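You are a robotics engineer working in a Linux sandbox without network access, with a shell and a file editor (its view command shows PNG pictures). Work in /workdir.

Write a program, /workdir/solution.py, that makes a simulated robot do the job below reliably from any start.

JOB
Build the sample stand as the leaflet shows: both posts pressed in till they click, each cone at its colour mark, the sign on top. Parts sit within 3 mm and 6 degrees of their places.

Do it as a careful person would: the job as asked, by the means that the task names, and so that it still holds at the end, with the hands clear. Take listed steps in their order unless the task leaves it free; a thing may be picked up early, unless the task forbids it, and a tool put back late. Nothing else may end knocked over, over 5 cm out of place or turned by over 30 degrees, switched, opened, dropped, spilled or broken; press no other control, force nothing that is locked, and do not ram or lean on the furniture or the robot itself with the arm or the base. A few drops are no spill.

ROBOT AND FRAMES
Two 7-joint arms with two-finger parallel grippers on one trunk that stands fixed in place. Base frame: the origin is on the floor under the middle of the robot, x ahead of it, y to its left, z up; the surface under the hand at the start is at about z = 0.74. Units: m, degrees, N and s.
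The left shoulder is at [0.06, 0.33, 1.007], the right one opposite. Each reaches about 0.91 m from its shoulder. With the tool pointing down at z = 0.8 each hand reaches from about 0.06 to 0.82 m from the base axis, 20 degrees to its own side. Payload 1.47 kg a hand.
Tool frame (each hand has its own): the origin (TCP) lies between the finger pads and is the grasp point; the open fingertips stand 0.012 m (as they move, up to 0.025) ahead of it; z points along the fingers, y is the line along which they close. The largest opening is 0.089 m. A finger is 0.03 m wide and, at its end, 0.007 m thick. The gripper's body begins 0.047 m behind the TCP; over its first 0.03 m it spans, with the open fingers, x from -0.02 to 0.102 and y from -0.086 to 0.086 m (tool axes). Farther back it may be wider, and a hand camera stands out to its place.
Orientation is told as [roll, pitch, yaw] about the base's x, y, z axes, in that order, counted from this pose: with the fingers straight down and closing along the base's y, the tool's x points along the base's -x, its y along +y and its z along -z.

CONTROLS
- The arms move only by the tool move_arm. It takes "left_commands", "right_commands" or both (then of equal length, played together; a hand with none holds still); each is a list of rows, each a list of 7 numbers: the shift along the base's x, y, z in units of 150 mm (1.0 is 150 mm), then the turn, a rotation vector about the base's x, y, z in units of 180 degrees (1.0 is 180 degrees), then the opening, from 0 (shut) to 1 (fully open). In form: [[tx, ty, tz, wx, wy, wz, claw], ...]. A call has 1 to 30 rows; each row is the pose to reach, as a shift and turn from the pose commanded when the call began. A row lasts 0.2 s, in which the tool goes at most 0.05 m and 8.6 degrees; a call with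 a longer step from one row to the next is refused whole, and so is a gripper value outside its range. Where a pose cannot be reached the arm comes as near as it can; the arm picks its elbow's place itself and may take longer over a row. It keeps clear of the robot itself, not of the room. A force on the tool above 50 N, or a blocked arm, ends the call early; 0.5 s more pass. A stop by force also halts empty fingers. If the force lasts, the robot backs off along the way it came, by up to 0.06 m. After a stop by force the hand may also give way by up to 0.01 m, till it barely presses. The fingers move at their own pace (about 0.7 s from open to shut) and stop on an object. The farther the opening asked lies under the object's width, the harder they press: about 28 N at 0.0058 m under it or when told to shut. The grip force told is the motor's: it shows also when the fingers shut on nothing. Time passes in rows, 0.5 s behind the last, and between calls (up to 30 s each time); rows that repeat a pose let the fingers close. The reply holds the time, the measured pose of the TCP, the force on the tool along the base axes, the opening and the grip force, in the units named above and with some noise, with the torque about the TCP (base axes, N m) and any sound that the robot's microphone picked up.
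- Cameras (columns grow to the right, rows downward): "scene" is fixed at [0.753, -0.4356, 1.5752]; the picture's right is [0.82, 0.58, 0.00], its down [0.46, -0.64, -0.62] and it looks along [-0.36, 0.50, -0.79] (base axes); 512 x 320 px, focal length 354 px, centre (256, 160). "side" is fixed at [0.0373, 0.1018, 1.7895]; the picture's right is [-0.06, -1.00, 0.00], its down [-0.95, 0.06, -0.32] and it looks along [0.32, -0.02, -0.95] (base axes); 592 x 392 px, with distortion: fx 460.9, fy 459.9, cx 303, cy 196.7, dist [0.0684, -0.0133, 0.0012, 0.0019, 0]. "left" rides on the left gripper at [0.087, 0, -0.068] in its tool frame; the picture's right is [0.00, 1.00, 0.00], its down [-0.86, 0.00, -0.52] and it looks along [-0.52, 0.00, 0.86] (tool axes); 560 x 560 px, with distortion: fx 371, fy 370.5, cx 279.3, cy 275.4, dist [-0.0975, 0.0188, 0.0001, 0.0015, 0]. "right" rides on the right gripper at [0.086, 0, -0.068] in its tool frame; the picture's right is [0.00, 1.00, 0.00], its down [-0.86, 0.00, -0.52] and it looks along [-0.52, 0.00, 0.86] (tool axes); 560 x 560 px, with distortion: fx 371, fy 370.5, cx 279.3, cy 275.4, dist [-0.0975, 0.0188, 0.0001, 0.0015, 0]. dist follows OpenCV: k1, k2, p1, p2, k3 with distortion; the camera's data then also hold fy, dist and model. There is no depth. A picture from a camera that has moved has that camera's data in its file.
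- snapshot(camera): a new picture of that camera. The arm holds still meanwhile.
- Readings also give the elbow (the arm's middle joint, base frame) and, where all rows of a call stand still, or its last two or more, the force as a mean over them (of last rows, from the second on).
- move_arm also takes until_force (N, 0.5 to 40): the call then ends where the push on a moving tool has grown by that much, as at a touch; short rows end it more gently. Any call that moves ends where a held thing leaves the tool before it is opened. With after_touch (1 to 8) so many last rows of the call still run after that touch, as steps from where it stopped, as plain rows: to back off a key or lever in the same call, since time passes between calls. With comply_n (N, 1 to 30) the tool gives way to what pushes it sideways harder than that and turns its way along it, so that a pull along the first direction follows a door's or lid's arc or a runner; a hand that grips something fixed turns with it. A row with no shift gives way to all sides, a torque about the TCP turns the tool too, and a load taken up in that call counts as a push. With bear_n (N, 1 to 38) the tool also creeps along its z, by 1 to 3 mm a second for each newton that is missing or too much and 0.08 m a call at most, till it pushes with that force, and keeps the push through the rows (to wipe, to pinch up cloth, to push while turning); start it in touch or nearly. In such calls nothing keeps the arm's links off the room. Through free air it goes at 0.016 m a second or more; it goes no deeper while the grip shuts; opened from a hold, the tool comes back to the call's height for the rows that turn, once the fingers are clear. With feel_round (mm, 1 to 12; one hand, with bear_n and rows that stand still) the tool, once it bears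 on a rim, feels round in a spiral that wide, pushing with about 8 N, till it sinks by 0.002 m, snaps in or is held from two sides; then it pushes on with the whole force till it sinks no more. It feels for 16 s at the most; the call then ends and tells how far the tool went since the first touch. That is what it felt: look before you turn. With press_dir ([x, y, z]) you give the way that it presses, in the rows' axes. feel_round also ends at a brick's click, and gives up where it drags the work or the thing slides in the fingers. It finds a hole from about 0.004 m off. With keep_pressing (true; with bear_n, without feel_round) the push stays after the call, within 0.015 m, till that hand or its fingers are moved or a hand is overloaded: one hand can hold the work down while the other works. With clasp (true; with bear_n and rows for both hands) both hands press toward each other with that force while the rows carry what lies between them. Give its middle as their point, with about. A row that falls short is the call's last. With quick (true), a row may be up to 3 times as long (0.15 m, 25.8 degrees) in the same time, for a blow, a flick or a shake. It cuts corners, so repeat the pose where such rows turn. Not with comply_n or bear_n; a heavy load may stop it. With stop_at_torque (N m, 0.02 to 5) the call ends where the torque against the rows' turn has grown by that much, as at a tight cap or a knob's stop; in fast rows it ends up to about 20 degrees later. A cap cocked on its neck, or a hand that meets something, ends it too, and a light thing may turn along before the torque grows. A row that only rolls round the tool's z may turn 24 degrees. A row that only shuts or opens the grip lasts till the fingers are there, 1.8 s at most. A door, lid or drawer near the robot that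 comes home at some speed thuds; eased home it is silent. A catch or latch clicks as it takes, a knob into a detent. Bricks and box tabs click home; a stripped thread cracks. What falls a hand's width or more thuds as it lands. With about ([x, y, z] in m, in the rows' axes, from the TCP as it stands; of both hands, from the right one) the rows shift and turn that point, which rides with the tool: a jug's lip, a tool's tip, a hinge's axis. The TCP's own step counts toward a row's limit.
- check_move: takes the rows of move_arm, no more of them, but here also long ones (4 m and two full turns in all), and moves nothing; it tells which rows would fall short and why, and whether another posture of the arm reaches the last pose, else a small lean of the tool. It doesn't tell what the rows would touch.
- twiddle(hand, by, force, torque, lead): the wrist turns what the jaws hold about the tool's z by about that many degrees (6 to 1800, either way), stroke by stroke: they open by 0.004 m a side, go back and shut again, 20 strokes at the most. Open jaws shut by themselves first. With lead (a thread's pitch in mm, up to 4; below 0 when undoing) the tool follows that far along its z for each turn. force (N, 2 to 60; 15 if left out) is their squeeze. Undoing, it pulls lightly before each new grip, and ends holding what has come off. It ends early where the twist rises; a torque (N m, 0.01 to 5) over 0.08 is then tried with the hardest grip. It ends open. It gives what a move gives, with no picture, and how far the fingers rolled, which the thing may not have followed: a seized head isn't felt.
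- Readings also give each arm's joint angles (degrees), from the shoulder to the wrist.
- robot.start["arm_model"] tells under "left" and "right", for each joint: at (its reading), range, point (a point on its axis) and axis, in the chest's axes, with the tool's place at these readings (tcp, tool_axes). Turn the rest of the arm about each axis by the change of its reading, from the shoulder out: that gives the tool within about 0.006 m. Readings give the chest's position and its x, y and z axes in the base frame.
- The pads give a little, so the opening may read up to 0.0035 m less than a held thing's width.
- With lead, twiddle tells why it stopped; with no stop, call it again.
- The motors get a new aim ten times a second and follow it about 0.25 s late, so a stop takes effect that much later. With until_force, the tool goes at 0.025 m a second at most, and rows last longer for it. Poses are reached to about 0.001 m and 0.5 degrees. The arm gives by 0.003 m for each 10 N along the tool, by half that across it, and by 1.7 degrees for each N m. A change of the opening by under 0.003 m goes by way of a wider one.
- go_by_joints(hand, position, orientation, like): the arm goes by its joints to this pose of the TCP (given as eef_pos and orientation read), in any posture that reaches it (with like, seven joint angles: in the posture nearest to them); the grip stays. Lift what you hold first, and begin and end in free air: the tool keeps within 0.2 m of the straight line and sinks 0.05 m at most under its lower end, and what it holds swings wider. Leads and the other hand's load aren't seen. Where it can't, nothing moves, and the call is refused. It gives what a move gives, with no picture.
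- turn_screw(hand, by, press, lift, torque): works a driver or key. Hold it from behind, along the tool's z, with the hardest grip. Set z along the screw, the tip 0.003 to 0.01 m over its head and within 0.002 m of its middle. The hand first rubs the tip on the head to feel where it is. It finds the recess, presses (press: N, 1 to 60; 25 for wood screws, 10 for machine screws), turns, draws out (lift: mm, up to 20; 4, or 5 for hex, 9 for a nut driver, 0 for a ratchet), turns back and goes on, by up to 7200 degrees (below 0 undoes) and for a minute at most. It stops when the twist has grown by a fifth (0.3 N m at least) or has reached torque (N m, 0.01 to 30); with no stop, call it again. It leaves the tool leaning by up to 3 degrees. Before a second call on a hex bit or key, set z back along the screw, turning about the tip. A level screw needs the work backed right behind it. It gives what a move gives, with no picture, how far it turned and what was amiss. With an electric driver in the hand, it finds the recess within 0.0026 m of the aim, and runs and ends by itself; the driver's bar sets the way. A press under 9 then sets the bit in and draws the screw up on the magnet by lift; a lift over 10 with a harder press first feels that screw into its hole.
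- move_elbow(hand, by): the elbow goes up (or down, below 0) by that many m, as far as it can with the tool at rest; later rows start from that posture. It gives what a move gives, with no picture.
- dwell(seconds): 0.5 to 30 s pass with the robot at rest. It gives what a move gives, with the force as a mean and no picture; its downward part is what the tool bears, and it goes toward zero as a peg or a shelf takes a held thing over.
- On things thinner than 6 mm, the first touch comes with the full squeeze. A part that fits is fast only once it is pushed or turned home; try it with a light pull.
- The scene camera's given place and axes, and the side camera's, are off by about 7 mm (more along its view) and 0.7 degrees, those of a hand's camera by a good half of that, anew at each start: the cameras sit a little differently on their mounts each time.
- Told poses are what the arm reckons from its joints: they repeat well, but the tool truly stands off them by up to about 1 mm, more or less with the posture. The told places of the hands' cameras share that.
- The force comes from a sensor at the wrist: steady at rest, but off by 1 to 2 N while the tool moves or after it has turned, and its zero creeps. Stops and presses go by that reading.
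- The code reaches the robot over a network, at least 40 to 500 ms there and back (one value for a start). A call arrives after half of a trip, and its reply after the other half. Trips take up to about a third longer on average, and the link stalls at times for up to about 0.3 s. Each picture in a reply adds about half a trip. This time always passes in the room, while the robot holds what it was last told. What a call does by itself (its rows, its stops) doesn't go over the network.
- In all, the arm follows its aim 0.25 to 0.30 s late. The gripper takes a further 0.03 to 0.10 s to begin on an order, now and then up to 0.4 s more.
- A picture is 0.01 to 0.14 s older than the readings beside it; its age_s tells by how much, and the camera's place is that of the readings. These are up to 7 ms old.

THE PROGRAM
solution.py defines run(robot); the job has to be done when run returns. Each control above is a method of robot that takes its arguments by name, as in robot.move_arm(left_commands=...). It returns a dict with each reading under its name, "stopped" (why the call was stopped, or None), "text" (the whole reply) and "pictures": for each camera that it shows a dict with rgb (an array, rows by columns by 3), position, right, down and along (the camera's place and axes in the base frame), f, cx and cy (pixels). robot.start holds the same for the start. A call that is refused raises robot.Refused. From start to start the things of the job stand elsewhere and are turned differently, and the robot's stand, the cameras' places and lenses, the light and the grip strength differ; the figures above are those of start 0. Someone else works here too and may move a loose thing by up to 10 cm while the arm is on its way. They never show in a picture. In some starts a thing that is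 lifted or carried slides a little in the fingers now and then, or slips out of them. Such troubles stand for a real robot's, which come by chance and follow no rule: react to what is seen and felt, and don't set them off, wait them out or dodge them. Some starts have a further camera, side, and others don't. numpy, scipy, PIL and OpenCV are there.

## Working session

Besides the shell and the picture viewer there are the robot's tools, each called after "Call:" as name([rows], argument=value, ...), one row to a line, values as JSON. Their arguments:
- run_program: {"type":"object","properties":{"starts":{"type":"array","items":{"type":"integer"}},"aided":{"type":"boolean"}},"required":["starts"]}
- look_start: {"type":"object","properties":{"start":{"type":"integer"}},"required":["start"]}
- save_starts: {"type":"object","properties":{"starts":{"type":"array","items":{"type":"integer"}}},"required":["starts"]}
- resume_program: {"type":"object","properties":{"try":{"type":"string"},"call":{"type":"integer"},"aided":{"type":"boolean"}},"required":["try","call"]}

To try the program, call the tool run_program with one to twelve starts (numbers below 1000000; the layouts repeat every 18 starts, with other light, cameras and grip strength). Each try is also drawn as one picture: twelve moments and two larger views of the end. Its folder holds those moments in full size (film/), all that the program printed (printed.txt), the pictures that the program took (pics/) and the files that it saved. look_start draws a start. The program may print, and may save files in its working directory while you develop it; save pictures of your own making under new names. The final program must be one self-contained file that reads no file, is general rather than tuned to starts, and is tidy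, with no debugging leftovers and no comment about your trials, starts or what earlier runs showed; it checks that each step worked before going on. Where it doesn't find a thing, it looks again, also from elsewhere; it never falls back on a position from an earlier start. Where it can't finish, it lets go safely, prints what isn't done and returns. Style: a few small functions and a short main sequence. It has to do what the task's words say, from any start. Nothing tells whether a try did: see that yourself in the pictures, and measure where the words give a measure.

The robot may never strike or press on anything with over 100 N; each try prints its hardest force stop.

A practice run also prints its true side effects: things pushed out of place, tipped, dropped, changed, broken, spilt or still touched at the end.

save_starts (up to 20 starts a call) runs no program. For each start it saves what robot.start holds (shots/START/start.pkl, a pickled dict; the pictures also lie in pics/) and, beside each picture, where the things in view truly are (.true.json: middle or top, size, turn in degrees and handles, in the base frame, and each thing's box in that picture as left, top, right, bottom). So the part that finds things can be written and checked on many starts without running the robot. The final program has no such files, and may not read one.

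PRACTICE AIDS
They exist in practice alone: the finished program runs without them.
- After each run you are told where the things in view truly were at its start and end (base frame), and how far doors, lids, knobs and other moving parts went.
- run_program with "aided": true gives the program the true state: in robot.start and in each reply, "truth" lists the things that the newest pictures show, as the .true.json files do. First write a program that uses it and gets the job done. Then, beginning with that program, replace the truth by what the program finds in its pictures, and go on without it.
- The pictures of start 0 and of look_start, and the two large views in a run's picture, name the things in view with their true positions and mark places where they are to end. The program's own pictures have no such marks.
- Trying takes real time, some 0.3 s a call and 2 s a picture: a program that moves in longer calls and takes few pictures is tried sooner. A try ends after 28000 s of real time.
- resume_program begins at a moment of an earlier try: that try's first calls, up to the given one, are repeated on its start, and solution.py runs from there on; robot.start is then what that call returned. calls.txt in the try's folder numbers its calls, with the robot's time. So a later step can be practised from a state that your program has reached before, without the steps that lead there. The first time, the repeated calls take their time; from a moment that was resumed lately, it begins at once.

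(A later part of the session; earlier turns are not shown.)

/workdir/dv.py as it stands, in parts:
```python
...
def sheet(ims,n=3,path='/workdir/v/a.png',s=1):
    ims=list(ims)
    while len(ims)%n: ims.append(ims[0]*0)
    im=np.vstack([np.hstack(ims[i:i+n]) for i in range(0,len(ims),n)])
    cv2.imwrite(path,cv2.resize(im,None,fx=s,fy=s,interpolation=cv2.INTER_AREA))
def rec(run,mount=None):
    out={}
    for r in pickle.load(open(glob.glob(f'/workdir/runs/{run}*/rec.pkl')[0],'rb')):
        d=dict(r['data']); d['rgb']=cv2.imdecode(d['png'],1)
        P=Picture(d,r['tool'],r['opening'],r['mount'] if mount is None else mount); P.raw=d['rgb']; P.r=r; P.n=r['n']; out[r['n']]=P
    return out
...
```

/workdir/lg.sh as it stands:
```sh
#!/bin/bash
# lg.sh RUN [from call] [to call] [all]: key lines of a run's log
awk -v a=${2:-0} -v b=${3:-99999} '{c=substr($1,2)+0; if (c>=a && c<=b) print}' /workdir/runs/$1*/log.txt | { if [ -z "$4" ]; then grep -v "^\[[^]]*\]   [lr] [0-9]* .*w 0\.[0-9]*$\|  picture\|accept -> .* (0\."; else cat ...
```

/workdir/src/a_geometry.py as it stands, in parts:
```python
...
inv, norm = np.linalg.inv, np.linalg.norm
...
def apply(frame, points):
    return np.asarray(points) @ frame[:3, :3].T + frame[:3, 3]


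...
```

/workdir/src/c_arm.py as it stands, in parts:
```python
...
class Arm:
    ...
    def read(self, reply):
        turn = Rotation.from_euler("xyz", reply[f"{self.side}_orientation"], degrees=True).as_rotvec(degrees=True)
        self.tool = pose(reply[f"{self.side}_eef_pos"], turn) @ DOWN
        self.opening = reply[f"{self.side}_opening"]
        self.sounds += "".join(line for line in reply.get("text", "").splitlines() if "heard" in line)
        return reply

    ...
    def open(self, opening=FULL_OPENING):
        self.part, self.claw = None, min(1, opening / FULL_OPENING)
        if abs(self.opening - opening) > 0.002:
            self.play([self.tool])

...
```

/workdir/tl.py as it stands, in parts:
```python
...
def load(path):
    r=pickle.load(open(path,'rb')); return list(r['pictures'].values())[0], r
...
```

```bash
cd /workdir && ls runs | tail -20; for r in $(ls runs | grep '^012'); do echo "== $r"; grep -n "track_held -> SIGN\|plan_pick\|TROUBLE" runs/$r/log.txt | cut -c1-200 | tail -22; done
```

```text
006_start17
006_start2
006_start3
006_start8
006_start9
007_start4
008_start4
009_start0
009_start3
010_start3
011_start0
011_start16
011_start2
011_start9
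012_start1
012_start14
012_start16
012_start17
012_start5
012_start9
== 012_start1
79:[36 99s cpu25] plan_pick -> left grip 0 (0.4948,0.1600,0.8877) tilt0.0 yaw78.0
131:[60 140s cpu27] plan_pick -> left grip 0 (0.4055,0.1603,0.8857) tilt0.0 yaw77.9
172:[83 171s cpu29] plan_pick -> left grip 0 (0.2908,0.1222,0.7791) tilt0.0 yaw90.2
234:[108 219s cpu32] plan_pick -> right grip 0 (0.4070,-0.2610,0.8474) tilt0.0 yaw-79.4
240:[112 226s cpu33] take TROUBLE it is no longer where it was
298:[123 249s cpu39] plan_pick -> right grip 3 (0.3608,-0.2669,0.7863) tilt0.1 yaw-174.6
372:[166 332s cpu44] plan_pick -> right grip 0 (0.4699,-0.3627,0.8354) tilt0.0 yaw-105.0
419:[191 380s cpu47] plan_pick -> right grip 0 (0.5581,-0.2430,0.8479) tilt0.0 yaw-85.6
460:[214 417s cpu49] plan_pick -> right grip 0 (0.2915,-0.1812,0.7939) tilt0.0 yaw-90.2
471:[222 429s cpu49] track_held -> SIGN (0.2922,-0.1806,0.8177) tilt0.3 yaw89.4 share 0.89 views 0.4 moved(tool) [0.1 1.1 0.1] [ 0.1 -0.3  0.4]
474:[225 432s cpu50] track_held -> SIGN (0.3568,-0.0304,0.9643) tilt0.2 yaw90.0 share 0.89 views 0.4 moved(tool) [0.1 0.4 3.1] [-0.2  0.1 -0.2]
479:[227 434s cpu50] track_held -> SIGN (0.4362,-0.0307,0.9678) tilt0.7 yaw90.0 share 0.88 views 0.4 moved(tool) [-0.1 -0.1 -0.6] [ 0.1  0.5 -0. ]
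== 012_start14
81:[37 116s cpu31] plan_pick -> left grip 0 (0.4947,0.2101,0.8855) tilt0.0 yaw49.7
130:[58 152s cpu33] plan_pick -> left grip 0 (0.4040,0.2100,0.8858) tilt0.0 yaw73.5
171:[79 186s cpu35] plan_pick -> left grip 0 (0.2888,0.1719,0.7794) tilt0.0 yaw90.0
227:[104 240s cpu38] plan_pick -> right grip 5 (0.4847,-0.3556,0.7726) tilt1.4 yaw-87.8
298:[148 338s cpu43] plan_pick -> right grip 0 (0.3844,-0.1695,0.8485) tilt0.0 yaw-87.1
340:[170 382s cpu46] plan_pick -> right grip 0 (0.5697,-0.2163,0.8480) tilt0.0 yaw-94.6
380:[192 424s cpu48] plan_pick -> right grip 0 (0.2889,-0.1290,0.7957) tilt0.0 yaw-90.1
392:[201 440s cpu49] track_held -> SIGN (0.2890,-0.1143,0.8027) tilt11.0 yaw90.1 share 0.50 views 0.4 moved(tool) [15.3 -0.2 17.1] [ -1.6 -10.9  -0.5]
395:[204 445s cpu49] track_held -> SIGN (0.3525,0.0275,0.9883) tilt6.6 yaw90.0 share 0.55 views 0.3 moved(tool) [ 10.9  -3.1 -18.5] [5.5 3.5 0.5]
400:[206 447s cpu50] track_held -> SIGN (0.4358,0.0109,0.9658) tilt7.1 yaw89.3 share 0.71 views 0.3 moved(tool) [-10.    1.7   0.8] [-3.9  6.5  0.5]
435:[225 513s cpu69] plan_pick -> right grip 1 (0.4249,0.0054,0.9460) tilt9.5 yaw-86.4
446:[233 527s cpu69] track_held -> SIGN (0.4263,0.0003,0.9664) tilt15.5 yaw90.7 share 0.50 views 0.4 moved(tool) [ 0.2 -1.2 -0. ] [0.4 0.  0.3]
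448:[234 527s cpu69] track_held -> SIGN (0.4228,0.0244,0.9803) tilt8.7 yaw94.5 share 0.54 views 0.3 moved(tool) [ 25.7  -1.8 -11.5] [ 4.6 22.1  0.1]
== 012_start16
79:[37 107s cpu31] plan_pick -> left grip 0 (0.4952,0.2093,0.8859) tilt0.0 yaw62.8
132:[58 136s cpu33] plan_pick -> left grip 0 (0.4051,0.2094,0.8860) tilt0.0 yaw78.3
173:[79 165s cpu35] plan_pick -> left grip 0 (0.2904,0.1716,0.7786) tilt0.0 yaw89.9
220:[103 208s cpu38] plan_pick -> left grip 6 (0.6129,-0.1147,0.7676) tilt14.9 yaw13.5
226:[107 215s cpu38] take TROUBLE it is no longer where it was
267:[119 243s cpu45] plan_pick -> right grip 4 (0.6009,-0.2188,0.7714) tilt0.5 yaw-97.6
293:[139 276s cpu47] take TROUBLE it is no longer where it was
294:[139 276s cpu47] hand_over TROUBLE it is no longer where it was
308:[147 284s cpu49] hand_over TROUBLE it does not lie properly in the fingers
335:[157 303s cpu51] plan_pick -> right grip 3 (0.6009,-0.1916,0.7724) tilt1.3 yaw-95.3
410:[199 381s cpu56] plan_pick -> right grip 0 (0.3851,-0.1694,0.8461) tilt0.0 yaw-85.3
454:[223 420s cpu58] plan_pick -> right grip 0 (0.4727,-0.3221,0.8313) tilt0.0 yaw-91.9
495:[248 468s cpu61] plan_pick -> right grip 0 (0.2893,-0.1292,0.7931) tilt0.0 yaw-89.5
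508:[258 482s cpu61] track_held -> SIGN (0.2937,-0.1299,0.8250) tilt6.6 yaw90.5 share 0.40 views 0.4 moved(tool) [-3.1  1.5 -9.9] [-6.4 -1.5 -0.2]
510:[259 482s cpu61] track_held -> SIGN (0.2937,-0.1299,0.8255) tilt6.7 yaw90.5 share 0.40 views 0.4 moved(tool) [ -3.1   1.5 -10.4] [-6.5 -1.5 -0.2]
512:[260 482s cpu62] track_held -> SIGN (0.2936,-0.1299,0.8246) tilt6.6 yaw90.5 share 0.40 views 0.4 moved(tool) [-3.1  1.4 -9.6] [-6.4 -1.5 -0.2]
514:[261 482s cpu62] track_held -> SIGN (0.2936,-0.1299,0.8253) tilt6.6 yaw90.5 share 0.39 views 0.4 moved(tool) [ -3.1   1.4 -10.3] [-6.5 -1.5 -0.2]
516:[262 482s cpu62] track_held -> SIGN (0.2936,-0.1301,0.8242) tilt6.5 yaw90.5 share 0.25 views 0.4 moved(tool) [-3.3  1.4 -9.1] [-6.5 -0.6 -0.1]
533:[272 500s cpu62] plan_pick -> right grip 0 (0.2901,-0.1326,0.7918) tilt0.0 yaw-89.3
545:[281 513s cpu63] track_held -> SIGN (0.2932,-0.1334,0.8154) tilt0.3 yaw90.7 share 0.60 views 0.3 moved(tool) [-0.5  1.2  0.1] [-0.3 -0.  -0.1]
548:[284 516s cpu63] track_held -> SIGN (0.3560,0.0191,0.9626) tilt0.8 yaw90.9 share 0.80 views 0.3 moved(tool) [-0.7  0.8  0.3] [ 0.8 -0.4 -0.2]
553:[286 518s cpu64] track_held -> SIGN (0.4359,0.0203,0.9627) tilt0.4 yaw90.3 share 0.82 views 0.3 moved(tool) [ 0.5 -0.3  0. ] [0.1 0.2 0.1]
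== 012_start17
119:[43 135s cpu47] plan_pick -> left grip 0 (0.4939,0.2094,0.8873) tilt0.0 yaw61.6
168:[64 164s cpu50] plan_pick -> left grip 0 (0.4026,0.2090,0.8892) tilt0.0 yaw78.8
211:[87 195s cpu52] plan_pick -> left grip 0 (0.2894,0.1723,0.7784) tilt0.0 yaw90.1
269:[114 261s cpu56] plan_pick -> right grip 5 (0.4650,-0.3447,0.7740) tilt0.5 yaw-88.5
336:[156 337s cpu60] plan_pick -> right grip 0 (0.4429,-0.1689,0.8499) tilt0.0 yaw-43.4
378:[180 374s cpu62] plan_pick -> right grip 0 (0.5934,-0.2077,0.8361) tilt0.0 yaw-92.5
419:[203 411s cpu64] plan_pick -> right grip 0 (0.2884,-0.1291,0.7990) tilt0.0 yaw-89.8
431:[212 424s cpu64] track_held -> SIGN (0.2903,-0.1097,0.8037) tilt14.4 yaw88.7 share 0.47 views 0.4 moved(tool) [18.5 -1.4 18.7] [ 4.1 13.8  0.7]
433:[213 424s cpu65] track_held -> SIGN (0.2903,-0.1099,0.8001) tilt8.9 yaw90.7 share 0.50 views 0.4 moved(tool) [18.3 -1.4 22.4] [ 3.5 -8.2 -0.4]
435:[214 424s cpu65] track_held -> SIGN (0.2930,-0.1265,0.8229) tilt1.5 yaw90.2 share 0.61 views 0.3 moved(tool) [ 1.8  1.3 -0.6] [-1.4  0.5 -0.3]
438:[217 428s cpu65] track_held -> SIGN (0.3541,0.0211,0.9683) tilt0.5 yaw89.4 share 0.65 views 0.3 moved(tool) [-1.  -0.3  0.2] [ 0.  -0.4  0.3]
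443:[219 430s cpu66] track_held -> SIGN (0.4356,0.0210,0.9695) tilt0.3 yaw89.5 share 0.67 views 0.3 moved(tool) [0.2 0.  0.3] [ 0.1 -0.2 -0.1]
== 012_start5
77:[36 107s cpu25] plan_pick -> left grip 0 (0.4958,0.1608,0.8850) tilt0.0 yaw58.4
133:[60 153s cpu27] plan_pick -> left grip 0 (0.4053,0.1603,0.8860) tilt0.0 yaw70.0
172:[81 186s cpu29] plan_pick -> left grip 0 (0.2903,0.1221,0.7781) tilt0.0 yaw89.9
238:[106 241s cpu32] plan_pick -> right grip 0 (0.3860,-0.2207,0.8471) tilt0.0 yaw-57.3
288:[128 282s cpu35] plan_pick -> right grip 0 (0.4633,-0.2545,0.8477) tilt0.0 yaw-136.4
334:[152 334s cpu38] plan_pick -> right grip 0 (0.5537,-0.2338,0.8472) tilt0.0 yaw-85.5
374:[174 375s cpu40] plan_pick -> right grip 0 (0.2902,-0.1804,0.7957) tilt0.0 yaw-90.0
385:[182 390s cpu41] track_held -> SIGN (0.2930,-0.1549,0.8034) tilt21.2 yaw91.7 share 0.44 views 0.4 moved(tool) [26.9  1.8 15. ] [-4.9 20.5 -0.7]
387:[183 390s cpu41] track_held -> SIGN (0.2928,-0.1582,0.8039) tilt17.8 yaw91.3 share 0.44 views 0.4 moved(tool) [23.6  1.6 14.6] [-5.5 16.8 -0.4]
389:[184 390s cpu41] track_held -> SIGN (0.2929,-0.1582,0.8041) tilt17.7 yaw91.4 share 0.44 views 0.4 moved(tool) [23.5  1.6 14.4] [-5.4 16.7 -0.5]
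391:[185 390s cpu42] track_held -> SIGN (0.2922,-0.1819,0.8184) tilt0.2 yaw89.5 share 0.44 views 0.4 moved(tool) [-0.1  1.2  0.1] [-0.1 -0.3  0.4]
393:[186 390s cpu42] track_held -> SIGN (0.2929,-0.1581,0.8044) tilt17.9 yaw91.4 share 0.43 views 0.4 moved(tool) [23.6  1.6 14.1] [-5.2 17.1 -0.5]
410:[196 412s cpu42] plan_pick -> right grip 0 (0.2914,-0.1797,0.7952) tilt0.0 yaw-90.5
421:[204 426s cpu43] track_held -> SIGN (0.2919,-0.1808,0.8173) tilt0.7 yaw89.4 share 0.81 views 0.3 moved(tool) [-0.4  0.2  0.8] [ 0.  -0.7 -0.1]
424:[207 430s cpu43] track_held -> SIGN (0.3560,-0.0307,0.9678) tilt0.1 yaw89.9 share 0.79 views 0.3 moved(tool) [0.  0.1 0.4] [ 0.  -0.3 -0. ]
429:[209 433s cpu44] track_held -> SIGN (0.4350,-0.0310,0.9681) tilt0.1 yaw89.8 share 0.77 views 0.3 moved(tool) [ 0.4 -0.3 -0.2] [0.1 0.3 0.1]
== 012_start9
80:[36 111s cpu31] plan_pick -> left grip 0 (0.4954,0.1098,0.8859) tilt0.0 yaw58.9
132:[60 155s cpu33] plan_pick -> left grip 0 (0.4048,0.1098,0.8864) tilt0.0 yaw72.1
171:[81 188s cpu35] plan_pick -> left grip 0 (0.2894,0.0714,0.7796) tilt0.0 yaw90.0
223:[106 240s cpu39] plan_pick -> right grip 5 (0.4971,-0.4469,0.7718) tilt1.6 yaw-73.6
294:[150 334s cpu44] plan_pick -> right grip 0 (0.3439,-0.2832,0.8494) tilt0.0 yaw-91.9
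340:[172 373s cpu46] plan_pick -> right grip 0 (0.5465,-0.2660,0.8476) tilt0.0 yaw-88.5
380:[194 412s cpu48] plan_pick -> right grip 0 (0.2904,-0.2308,0.7954) tilt0.0 yaw-90.0
391:[202 426s cpu49] track_held -> SIGN (0.2914,-0.2322,0.8188) tilt0.5 yaw89.7 share 0.85 views 0.3 moved(tool) [-0.5 -0.2  0.1] [ 0.4 -0.3  0.3]
394:[205 430s cpu49] track_held -> SIGN (0.3549,-0.0826,0.9672) tilt0.4 yaw89.9 share 0.86 views 0.3 moved(tool) [-0.3 -0.   0.1] [ 0.1 -0.1  0. ]
399:[207 432s cpu50] track_held -> SIGN (0.4351,-0.0807,0.9676) tilt0.2 yaw90.1 share 0.88 views 0.3 moved(tool) [-0.4 -0.1  0. ] [-0.1 -0.1  0. ]
```

View /workdir/start0/pics/000_scene.png

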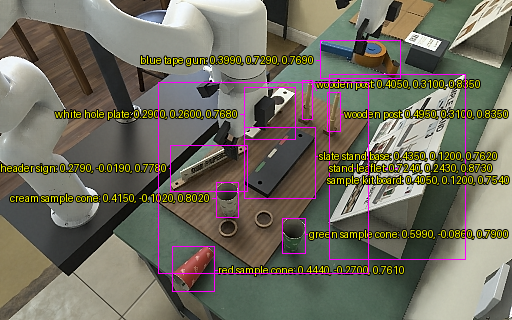

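```bash
cd /workdir && for r in 012_start14 012_start5 012_start16 012_start17 012_start9 012_start1; do grep -B1 "track_held -> SIGN" runs/$r/log.txt | grep picture | awk -v r=$r '{printf "%s:%s ", r, $NF}'; echo; done; sed -n 372,400p runs/012_start14/log.txt | cut -c1-180
```

```text
012_start14:59 012_start14:60 012_start14:61 012_start14:68 012_start14:69 
012_start5:55 012_start5:56 012_start5:57 012_start5:58 012_start5:59 012_start5:64 012_start5:65 012_start5:66 
012_start16:77 012_start16:78 012_start16:79 012_start16:80 012_start16:81 012_start16:86 012_start16:87 012_start16:88 
012_start17:62 012_start17:63 012_start17:64 012_start17:65 012_start17:66 
012_start9:59 012_start9:60 012_start9:61 
012_start1:64 012_start1:65 012_start1:66 
[189 421s cpu48] accept -> cone 3 (0.4361,-0.0414,0.8227) tilt0.0 yaw-0.3 of 0.69/0.7
[189 421s cpu48] is_seated -> True [-0.5  1.9 -0.4]
[189 421s cpu48] mount =========== sign
[190 424s cpu48]   r 9  [0.2297, -0.12, 1.0493] [-0.1, 0.0, -8.5] F [0.5, -0.9, 0.4] w 0.0889
[191 424s cpu48]   picture 56
[191 424s cpu48] track -> SIGN (0.2889,-0.1290,0.7787) tilt0.0 yaw89.9 share 0.89 views 1.0
[191 424s cpu48] accept -> sign (0.2889,-0.1290,0.7787) tilt0.0 yaw89.9 of 0.89/1.0
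[191 424s cpu48] is_seated -> False [ 149.7 -145.  -155.4]
[192 424s cpu48] plan_pick -> right grip 0 (0.2889,-0.1290,0.7957) tilt0.0 yaw-90.1
[193 429s cpu48]   r 15  [0.2884, -0.1288, 0.856] [0.2, 0.2, -90.1] F [-0.3, -0.1, -0.1] w 0.0889
[194 431s cpu48]   r 1  [0.2884, -0.1287, 0.8561] [0.2, 0.2, -90.1] F [-0.3, -0.2, 0.1] w 0.0224
[195 431s cpu48]   picture 57
[195 431s cpu48] track -> SIGN (0.2890,-0.1301,0.7788) tilt0.1 yaw89.9 share 0.91 views 0.9
[196 432s cpu48]   r 1 {'until_force': 5} [0.289, -0.1311, 0.8563] [-0.2, -0.1, -90.1] F [-0.1, 0.0, 0.0] w 0.0224
[197 437s cpu48]   r 16 {'until_force': 5} [0.2888, -0.1297, 0.7949] [0.1, 0.1, -90.2] F [0.1, 0.1, 0.1] w 0.0224
[198 437s cpu48]   picture 58
[198 437s cpu48] track -> SIGN (0.2891,-0.1300,0.7789) tilt0.1 yaw89.9 share 0.62 views 0.8
[199 439s cpu48]   r 1  [0.2889, -0.1296, 0.7949] [0.1, 0.2, -90.2] F [0.0, 0.0, -0.1] w 0.0038
[200 440s cpu48]   r 4  [0.2889, -0.1293, 0.8358] [0.2, 0.2, -90.2] F [-0.1, 0.2, -0.7] w 0.0038
[201 440s cpu48]   picture 59
[201 440s cpu49] track_held -> SIGN (0.2890,-0.1143,0.8027) tilt11.0 yaw90.1 share 0.50 views 0.4 moved(tool) [15.3 -0.2 17.1] [ -1.6 -10.9  -0.5]
[203 445s cpu49]   r 10  [0.3556, -0.0006, 0.9976] [-1.6, 11.2, -90.9] F [0.0, 0.0, -0.6] w 0.0038
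[204 445s cpu49]   picture 60
[204 445s cpu49] track_held -> SIGN (0.3525,0.0275,0.9883) tilt6.6 yaw90.0 share 0.55 views 0.3 moved(tool) [ 10.9  -3.1 -18.5] [5.5 3.5 0.5]
[204 445s cpu49] track -> BASE_WITH_PLATE (0.4341,0.0203,0.7632) tilt0.0 yaw-90.2 share 0.73 views 0.7
[204 445s cpu49] measure_stand -> (0.4341,0.0203,0.7632) tilt0.0 yaw-90.2
[205 447s cpu49]   r 5  [0.4359, -0.0067, 0.9792] [4.0, 7.1, -90.6] F [-0.1, 0.1, -0.6] w 0.0038
[206 447s cpu49]   picture 61
[206 447s cpu50] track_held -> SIGN (0.4358,0.0109,0.9658) tilt7.1 yaw89.3 share 0.71 views 0.3 moved(tool) [-10.    1.7   0.8] [-3.9  6.5  0.5]
```

```bash
cd /workdir && cat > t23.py <<'E'
from dv import *
ims=[]
for a in sys.argv[1:]:
    run,n=a.split(':'); P=rec(run)[int(n)]
    im=cv2.resize(np.ascontiguousarray(P.raw[::-1,::-1,::-1][:, 180:380]),None,fx=1.7,fy=1.7,interpolation=cv2.INTER_CUBIC); cv2.putText(im,a,(5,20),0,0.55,(255,255,0),1); ims.append(im)
sheet(ims,len(ims))
E
python t23.py 012_start14:58 012_start14:59 012_start14:60 012_start14:61 012_start9:59
```

```text
(no output)
```

View /workdir/v/a.png

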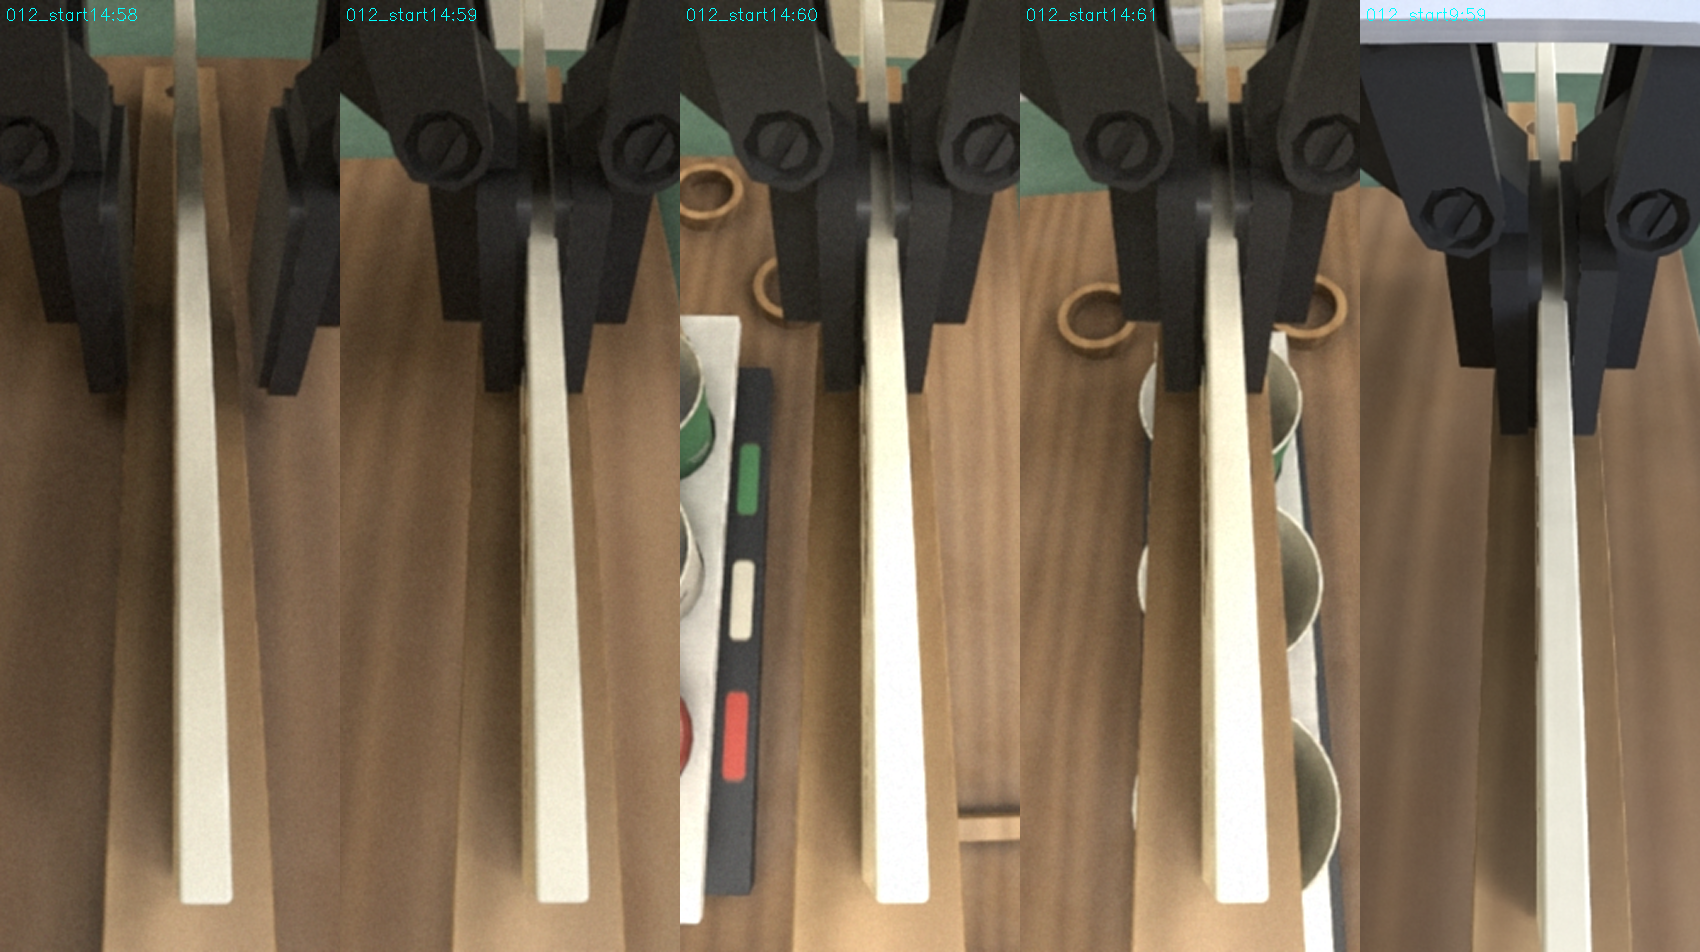

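```bash
cd /workdir && cat > t24.py <<'E'
from dv import *
import re
for d in sorted(glob.glob('runs/012*'))+sorted(glob.glob('runs/011*')):
    run=os.path.basename(d); R=pickle.load(open(d+'/rec.pkl','rb')); log=open(d+'/log.txt').read()
    print(run, re.findall(r'calibrate -> (\[.*?\] \[.*?\])',log))
    out=[]
    for m in re.finditer(r'picture (\d+)\n.*track_held -> (\w+) \(([^)]*)\) tilt(\S+) yaw(\S+) share (\S+)',log):
        r=R[int(m[1])-1]; p=np.array(eval(m[3])); q=apply(inv(r['tool']),p)*1e3
        out.append(f"{r['side'][0]}{m[2][:2]}:{q[1]:.1f}")
    print('   ',' '.join(out))
E
python t24.py
```

```text
012_start1 ['[ 0.   2.2 -4.4] [0.19 0.02 0.1 ]', '[ 0.6 -4.3 -8.6] [ 0.11  0.19 -0.34]']
    lPO:-0.4 lPO:-0.2 lPO:-0.7 lPO:-0.5 lPL:-1.0 lPL:-0.7 lPL:-0.7 rCO:1.2 rCO:1.5 lCO:1.3 lCO:-0.5 rCO:0.8 rCO:-1.3 rCO:0.3 rCO:0.3 rSI:0.9 rSI:1.3 rSI:1.2
012_start14 ['[ 0.8 -0.   6.3] [-0.01 -0.12 -0.15]', '[ 3.8 -0.8  3.1] [-0.08 -0.14 -0.37]']
    lPO:0.6 lPO:0.4 lPO:0.7 lPO:0.9 lPL:0.7 lPL:0.6 lPL:0.5 rCO:-1.5 rCO:0.0 lCO:-0.6 lCO:1.0 rCO:-1.0 rCO:-0.6 rCO:-0.3 rCO:-0.4 rSI:-0.1 rSI:-3.1 rSI:-1.4 rSI:-0.8 rSI:-1.4
012_start16 ['[ 1.5  1.6 -2. ] [-0.    0.06  0.06]', '[ 0.5 -0.  -6.4] [-0.02 -0.15  0.17]']
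    lPO:-0.2 lPO:-0.1 lPO:-0.5 lPO:-0.3 lPL:-0.5 lPL:-0.5 lPL:-0.4 rCO:2.8 rCO:3.0 rCO:3.1 rCO:2.2 rCO:2.2 rCO:2.4 rCO:4.5 rCO:2.3 rCO:2.6 lCO:1.6 lCO:1.0 rCO:0.4 rCO:-0.2 rCO:0.6 rCO:0.5 rSI:1.6 rSI:1.6 rSI:1.5 rSI:1.5 rSI:1.5 rSI:1.7 rSI:2.4 rSI:2.2
012_start17 ['[0.7 3.6 1.7] [-0.07  0.26 -0.01]', '[5.5 2.  4.1] [-0.15  0.16 -0.24]']
    lPO:0.4 lPO:0.2 lPO:-0.0 lPO:0.4 lPL:0.9 lPL:1.2 lPL:1.2 rCO:1.7 rCO:3.0 lCO:2.3 lCO:0.9 rCO:-0.0 rCO:0.5 rCO:-0.3 rCO:0.2 rSI:-1.6 rSI:-1.6 rSI:1.1 rSI:0.7 rSI:0.7
012_start5 ['[-1.   4.6 -4.4] [-0.07  0.52 -0.3 ]', '[ 0.6 -3.6 -0.3] [-0.11  0.03 -0.11]']
    lPO:0.1 lPO:0.4 lPO:0.1 lPO:0.7 lPL:0.5 lPL:0.3 lPL:0.7 rCO:-0.2 rCO:0.1 rCO:0.9 rCO:-0.5 rCO:0.8 rCO:0.9 rSI:1.3 rSI:1.1 rSI:1.2 rSI:0.8 rSI:1.2 rSI:1.0 rSI:1.2 rSI:0.9
012_start9 ['[2.6 1.5 5.7] [-0.11  0.14 -0.07]', '[ 3.2  6.2 -0.2] [-0.18 -0.1  -0.07]']
    lPO:-0.3 lPO:0.0 lPO:-0.0 lPO:-0.3 lPL:-0.2 lPL:-0.0 lPL:-0.4 rCO:0.2 rCO:-0.9 lCO:1.5 lCO:1.1 rCO:-0.2 rCO:-0.2 rCO:-0.1 rCO:-0.3 rSI:0.3 rSI:0.3 rSI:0.3
011_start0 ['[6.1 1.5 1.4] [-0.15  0.13 -0.18]', '[ 4.7 -0.8  3.5] [-0.11 -0.13  0.1 ]']
    lPO:-0.6 lPO:-0.5 lPO:-0.4 lPO:-0.5 lPL:-0.5 lPL:-0.6 lPL:-0.7 rCO:1.1 rCO:-0.1 lCO:0.6 lCO:1.3 lCO:1.2 lCO:1.2 lCO:1.4 lCO:1.3 rCO:0.0 rCO:0.1 lCO:-0.1 lCO:0.3 lSI:-0.4 lSI:-0.3 lSI:-0.4
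011_start16 ['[ 1.5  1.6 -2. ] [0.01 0.05 0.06]', '[ 0.6 -0.5 -6.2] [-0.04 -0.15  0.1 ]']
    
011_start2 ['[-2.3  2.  -0.4] [-0.04  0.13  0.08]', '[-1.7  2.3 -3.4] [ 0.12 -0.24  0.32]']
    lPO:0.4 lPO:-0.5 lPO:0.4 lPO:-0.0 lPL:0.3 lPL:0.3 lPL:0.4 rCO:-0.6 rCO:-0.9 rCO:-0.7 rCO:-0.7 rCO:-0.7 rCO:-0.5 rSI:-1.2 rSI:-1.3 rSI:-1.8 lSI:-0.1 lSI:0.3 lSI:0.4
011_start9 ['[2.6 1.6 6. ] [-0.11  0.13 -0.06]', '[ 3.1  6.3 -0.6] [-0.18 -0.09 -0.09]']
    lPO:-0.6 lPO:-0.4 lPO:-0.6 rPO:-0.2 rPO:0.1 lPO:-0.4 lPO:-0.3 lPL:-0.5 lPL:-0.4 lPL:-0.4 rCO:0.1 rCO:-0.8 lCO:0.8 lCO:0.0 rCO:0.6 rCO:0.4 rCO:0.3 rCO:0.2 rCO:0.4 lCO:-1.1 lCO:-1.0 lCO:-1.0 lCO:-1.0 lCO:-1.0 lCO:-1.2 lCO:-1.2 lCO:-1.2 lCO:-1.2 lCO:-1.2 lCO:-0.8 lCO:-0.7 lCO:-0.7 lCO:-0.7 lCO:-0.7 lCO:1.0 lCO:1.1 lCO:1.1 lCO:1.1 lCO:1.1 lCO:0.1 lCO:0.1 lCO:0.2 lCO:0.2 lCO:0.2
```

```bash
cd /workdir && ./lg.sh 012_start16 98 175
```

```text
[100] track -> CONE (0.3856,-0.1724,0.7995) yaw4.6 share 0.77 views 1.0
[100] track -> SIGN (0.2896,-0.1304,0.7794) yaw90.0 share 0.88 views 0.9
[100] track -> PLATE (0.4349,0.0195,0.8217) tilt0.2 yaw90.3 share 0.92 views 0.9
[100] is_seated -> True [-0.1 -0.2  0.7]
[100] mount =========== cone 3
[102] track -> CONE (0.6473,-0.1091,0.7582) tilt84.0 yaw15.5 share 0.88 views 0.8
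[102] is_seated -> False [ 66.4 212.3 -63.8]
[103] plan_pick -> left grip 6 (0.6129,-0.1147,0.7676) tilt14.9 yaw13.5
[106] track -> CONE (0.6472,-0.1093,0.7582) tilt84.0 yaw15.6 share 0.10 views 0.8
[107] take TROUBLE it is no longer where it was
[110] track -> CONE (0.6337,-0.1058,0.7578) tilt84.1 yaw10.4 share 0.25 views 0.8
[110] accept -> cone 3 False of 0.25/0.8
[112] track -> CONE (0.4241,-0.0482,0.8219) yaw-88.0 share 0.31 views 0.1
[112] accept -> cone 3 False of 0.31/0.1
[112] accept -> cone 3 False of 0.53/0.7 0.37/2.0 0.33/1.0 0.32/1.6 0.29/1.7
[114] track -> CONE (0.3830,-0.1708,0.8011) tilt0.2 yaw4.7 share 0.78 views 1.0
[114] track -> CONE (0.4697,-0.3252,0.7857) yaw0.1 share 0.90 views 1.0
[114] track -> CONE (0.6055,-0.1842,0.7618) tilt83.5 yaw82.5 share 0.89 views 1.0
[114] is_seated -> False [141.5 170.6 -60.2]
[117] track -> CONE (0.3852,-0.1714,0.8014) yaw4.7 share 0.74 views 1.0
[117] track -> SIGN (0.2898,-0.1306,0.7795) yaw90.0 share 0.88 views 0.9
[117] track -> BASE (0.4352,0.0193,0.7620) yaw-90.0 share 0.87 views 0.6
[119] plan_pick -> right grip 4 (0.6009,-0.2188,0.7714) tilt0.5 yaw-97.6
[122] track -> CONE (0.6060,-0.1835,0.7622) tilt83.4 yaw82.7 share 0.72 views 1.0
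[124] track -> CONE (0.6057,-0.1833,0.7619) tilt83.5 yaw82.7 share 0.46 views 1.0
[128] track_held -> CONE (0.6103,-0.1690,0.7960) tilt95.6 yaw-51.9 share 0.55 views 0.7 moved(tool) [15.7  1.5  1.7] [ -5.  -12.4  -0.5]
[128] hand_over 
[131] track_held -> CONE (0.3541,0.1246,0.9383) tilt48.1 yaw56.5 share 0.54 views 0.7 moved(tool) [-0.2  0.2 -0. ] [-0.   0.1 -0. ]
[135] track -> CONE (0.3466,0.1118,0.9373) tilt47.9 yaw52.3 share 0.47 views 1.0
[138] track -> CONE (0.3480,0.1121,0.9362) tilt47.8 yaw58.4 share 0.30 views 0.9
[139] take TROUBLE it is no longer where it was
[139] hand_over TROUBLE it is no longer where it was
[141] track_held -> CONE (0.3511,0.1182,0.9260) tilt36.4 yaw50.4 share 0.47 views 0.9 moved(tool) [-3.3  1.3 13.3] [-6.  11.2 -0.4]
[142] track_held -> CONE (0.3494,0.1165,0.9279) tilt36.3 yaw51.2 share 0.48 views 0.9 moved(tool) [-3.4  0.5 10.3] [-5.3 11.4 -0.2]
[143] track_held -> CONE (0.3494,0.1165,0.9281) tilt36.2 yaw51.2 share 0.50 views 0.9 moved(tool) [-3.3  0.5 10.2] [-5.4 11.4 -0.3]
[144] track_held -> CONE (0.3496,0.1166,0.9278) tilt36.2 yaw51.1 share 0.50 views 0.9 moved(tool) [-3.3  0.7 10.5] [-5.4 11.4 -0.3]
[144] hand_over 
[147] track_held -> CONE (0.4527,0.0079,0.9560) tilt50.7 yaw65.1 share 0.45 views 0.9 moved(tool) [-5.3  2.2 13.5] [-5.3 -8.6  0.7]
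[147] hand_over TROUBLE it does not lie properly in the fingers
[149]   r 22 uf3 [0.598, -0.2191, 0.777] [3.9, 0.7, -95.9] F [-0.2, -0.5, 0.6] w 0.0365 STOP 22 (right hand): the force on the tool change
[154] track -> CONE (0.4723,-0.3239,0.7855) yaw0.1 share 0.87 views 1.0
[154] track -> CONE (0.6020,-0.1794,0.7604) tilt82.8 yaw20.2 share 0.85 views 1.0
[154] is_seated -> False [136.5 167.  -61.6]
[156] track -> CONE (0.3859,-0.1692,0.8011) yaw4.7 share 0.83 views 1.0
[156] track -> SIGN (0.2907,-0.1301,0.7795) yaw90.4 share 0.86 views 0.9
[156] track -> BASE (0.4344,0.0204,0.7593) tilt0.8 yaw-89.5 share 0.83 views 0.7
[157] plan_pick -> right grip 3 (0.6009,-0.1916,0.7724) tilt1.3 yaw-95.3
[160] track -> CONE (0.6040,-0.1807,0.7576) tilt83.2 yaw18.5 share 0.81 views 1.0
[163] track -> CONE (0.6046,-0.1807,0.7571) tilt83.2 yaw18.7 share 0.64 views 1.0
[165]   r 1  [0.6001, -0.1923, 0.7749] [-0.8, 0.4, -95.3] F [1.1, -0.1, 0.9] w 0.0419 stops so far: 1, the hardest at 50 N STOP 1 (right hand): the force on the tool passed 
[166]   r 4  [0.5991, -0.1913, 0.8146] [-0.7, 0.5, -95.2] F [0.1, -0.1, 0.0] w 0.0424 stops so far: 1, the hardest at 50 N
[167] track_held -> CONE (0.6021,-0.1806,0.7925) tilt83.9 yaw25.1 share 0.79 views 0.9 moved(tool) [-1.1 -1.4  4.3] [ 4.6 -0.8 -0.5]
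[167] hand_over 
[169]   r 18  [0.4379, -0.0238, 0.928] [-0.1, 42.2, -114.6] F [-0.2, -0.3, 0.5] w 0.0424 stops so far: 1, the hardest at 50 N
[170] track_held -> CONE (0.4499,-0.0038,0.9196) tilt42.1 yaw50.9 share 0.73 views 0.9 moved(tool) [ 0.8  0.4 -0.3] [-0.   0.1 -0.1]
[172]   l 17  [0.4083, 0.2432, 1.0345] [22.2, -6.4, 170.2] F [-0.5, 0.0, 0.4] w 0.072 stops so far: 1, the hardest at 50 N
[173]   l 16  [0.4788, 0.061, 0.9972] [-4.0, -42.1, -108.9] F [-0.1, 0.2, 0.2] w 0.072 stops so far: 1, the hardest at 50 N
[174] track -> CONE (0.4462,-0.0082,0.9227) tilt42.3 yaw50.6 share 0.71 views 1.0
[175]   l 4 uf5 [0.4767, 0.0551, 1.0004] [-3.9, -42.1, -109.0] F [-0.2, -0.2, 0.2] w 0.072 stops so far: 1, the hardest at 50 N
```

```bash
cd /workdir && W=210 ./lg.sh 012_start16 102 128 all | grep -v "track -> \(SIGN\|BASE\)\|accept"; W=250 ./lg.sh 012_start16 157 166 all; grep -A14 "^--- 165 " runs/012_start16/text.txt | cut -c1-400
```

```text
[102]   picture 34
[102] track -> CONE (0.6473,-0.1091,0.7582) tilt84.0 yaw15.5 share 0.88 views 0.8
[102] is_seated -> False [ 66.4 212.3 -63.8]
[103] plan_pick -> left grip 6 (0.6129,-0.1147,0.7676) tilt14.9 yaw13.5
[104]   l 11  [0.6088, -0.1001, 0.8261] [-14.8, -0.1, 13.6] F [0.0, 0.5, -0.2] w 0.0888
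[105]   l 1  [0.6087, -0.1001, 0.8262] [-14.8, -0.1, 13.6] F [0.0, 0.1, -0.1] w 0.0568
[106]   picture 35
[106] track -> CONE (0.6472,-0.1093,0.7582) tilt84.0 yaw15.6 share 0.10 views 0.8
[107]   l 4  [0.6053, -0.0874, 0.8745] [-14.8, -0.2, 13.6] F [-0.1, 0.3, -0.3] w 0.0568
[107] take TROUBLE it is no longer where it was
[108]   l 10  [0.5421, -0.0879, 1.042] [-9.1, -7.3, 13.7] F [-0.2, 0.2, 0.2] w 0.0568
[109]   l 1  [0.5421, -0.0878, 1.0419] [-9.1, -7.3, 13.7] F [-0.1, -0.1, 0.0] w 0.0888
[110]   picture 36
[110] track -> CONE (0.6337,-0.1058,0.7578) tilt84.1 yaw10.4 share 0.25 views 0.8
[111]   l 17  [0.5786, -0.106, 1.0655] [-12.5, 14.3, 101.8] F [-0.4, 0.1, -0.3] w 0.0888
[112]   picture 37
[112] track -> CONE (0.4241,-0.0482,0.8219) yaw-88.0 share 0.31 views 0.1
[113]   l 12  [0.57, -0.123, 1.0715] [8.0, 20.9, 157.9] F [0.1, 0.2, -0.5] w 0.0888
[114]   picture 38
[114] track -> CONE (0.3830,-0.1708,0.8011) tilt0.2 yaw4.7 share 0.78 views 1.0
[114] track -> CONE (0.4697,-0.3252,0.7857) yaw0.1 share 0.90 views 1.0
[114] track -> CONE (0.6055,-0.1842,0.7618) tilt83.5 yaw82.5 share 0.89 views 1.0
[114] is_seated -> False [141.5 170.6 -60.2]
[115]   l 14  [0.4606, -0.0483, 1.0592] [-8.8, 4.6, 73.6] F [-0.2, 0.2, -0.6] w 0.0888
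[116]   l 13  [0.3757, 0.0083, 1.0501] [0.3, 0.1, 10.4] F [0.0, -0.1, 0.1] w 0.0888
[117]   picture 39
[117] track -> CONE (0.3852,-0.1714,0.8014) yaw4.7 share 0.74 views 1.0
[118]   l 18  [0.3197, 0.4702, 1.0799] [-0.3, 0.0, 74.9] F [-0.5, -0.2, 0.0] w 0.0888
[119] plan_pick -> right grip 4 (0.6009,-0.2188,0.7714) tilt0.5 yaw-97.6
[120]   r 17  [0.6006, -0.2197, 0.8312] [0.0, 0.7, -97.5] F [0.2, -1.6, -1.4] w 0.0888
[121]   r 1  [0.6002, -0.2187, 0.8311] [0.0, 0.7, -97.5] F [0.3, -1.5, -1.4] w 0.0568
[122]   picture 40
[122] track -> CONE (0.6060,-0.1835,0.7622) tilt83.4 yaw82.7 share 0.72 views 1.0
[123]   r 15 uf5 [0.6023, -0.218, 0.7729] [0.1, 0.2, -97.5] F [-0.5, 0.6, 1.8] w 0.0573
[124]   picture 41
[124] track -> CONE (0.6057,-0.1833,0.7619) tilt83.5 yaw82.7 share 0.46 views 1.0
[125]   r 1 uf5 [0.6021, -0.2181, 0.7728] [-0.2, 0.7, -97.5] F [0.3, 0.5, 3.5] w 0.0573
[126]   r 1  [0.6001, -0.2171, 0.7753] [-0.6, 0.4, -97.5] F [-6.5, 0.2, 11.5] w 0.0371
[127]   r 4  [0.601, -0.2183, 0.8107] [0.0, 0.7, -97.5] F [0.0, -0.2, -0.2] w 0.0371
[128]   picture 42
[128] track_held -> CONE (0.6103,-0.1690,0.7960) tilt95.6 yaw-51.9 share 0.55 views 0.7 moved(tool) [15.7  1.5  1.7] [ -5.  -12.4  -0.5]
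[128] hand_over 
[157] plan_pick -> right grip 3 (0.6009,-0.1916,0.7724) tilt1.3 yaw-95.3
[158]   r 16  [0.601, -0.1935, 0.8326] [-0.3, 1.2, -95.0] F [0.1, -0.1, 0.0] w 0.0888
[159]   r 1  [0.6009, -0.1935, 0.8327] [-0.3, 1.2, -95.0] F [0.1, -0.2, 0.2] w 0.0621
[160]   picture 53
[160] track -> CONE (0.6040,-0.1807,0.7576) tilt83.2 yaw18.5 share 0.81 views 1.0
[161]   r 2 uf5 [0.6027, -0.1929, 0.8297] [-0.2, 0.7, -96.0] F [0.0, -0.4, -0.2] w 0.0621
[162]   r 16 uf5 [0.6036, -0.1928, 0.7715] [-0.3, 0.8, -95.7] F [-0.5, 0.0, 3.0] w 0.0624
[163]   picture 54
[163] track -> CONE (0.6046,-0.1807,0.7571) tilt83.2 yaw18.7 share 0.64 views 1.0
[164]   r 2 uf5 [0.6038, -0.1928, 0.7713] [-0.4, 0.8, -95.7] F [-0.6, -0.2, 6.5] w 0.0624
[165]   r 1  [0.6001, -0.1923, 0.7749] [-0.8, 0.4, -95.3] F [1.1, -0.1, 0.9] w 0.0419 stops so far: 1, the hardest at 50 N STOP 1 (right hand): the force on the tool passed 
[166]   r 4  [0.5991, -0.1913, 0.8146] [-0.7, 0.5, -95.2] F [0.1, -0.1, 0.0] w 0.0424 stops so far: 1, the hardest at 50 N
--- 165 move_arm
clock: 317.2
left_eef_pos: [0.3203, 0.4694, 1.0802]
left_orientation: [0.1, -0.1, 75.3]
left_wrist_force: [-0.6, -0.1, 0.3]
left_mean force: [-0.29, -0.23, 0.2]
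left_ft_torque: [0.01, -0.07, -0.01]
left_opening: 0.072
left_finger_force: 0.1
left_joint angles: [-34.3, -35.8, 4.4, 130.1, 2.4, 85.7, -135.7]
left_elbow: [-0.0439, 0.2539, 1.2748]
right_eef_pos: [0.6001, -0.1923, 0.7749]
right_orientation: [-0.8, 0.4, -95.3]
right_wrist_force: [1.1, -0.1, 0.9]
right_mean force: [-6.65, -0.82, 11.95]
```

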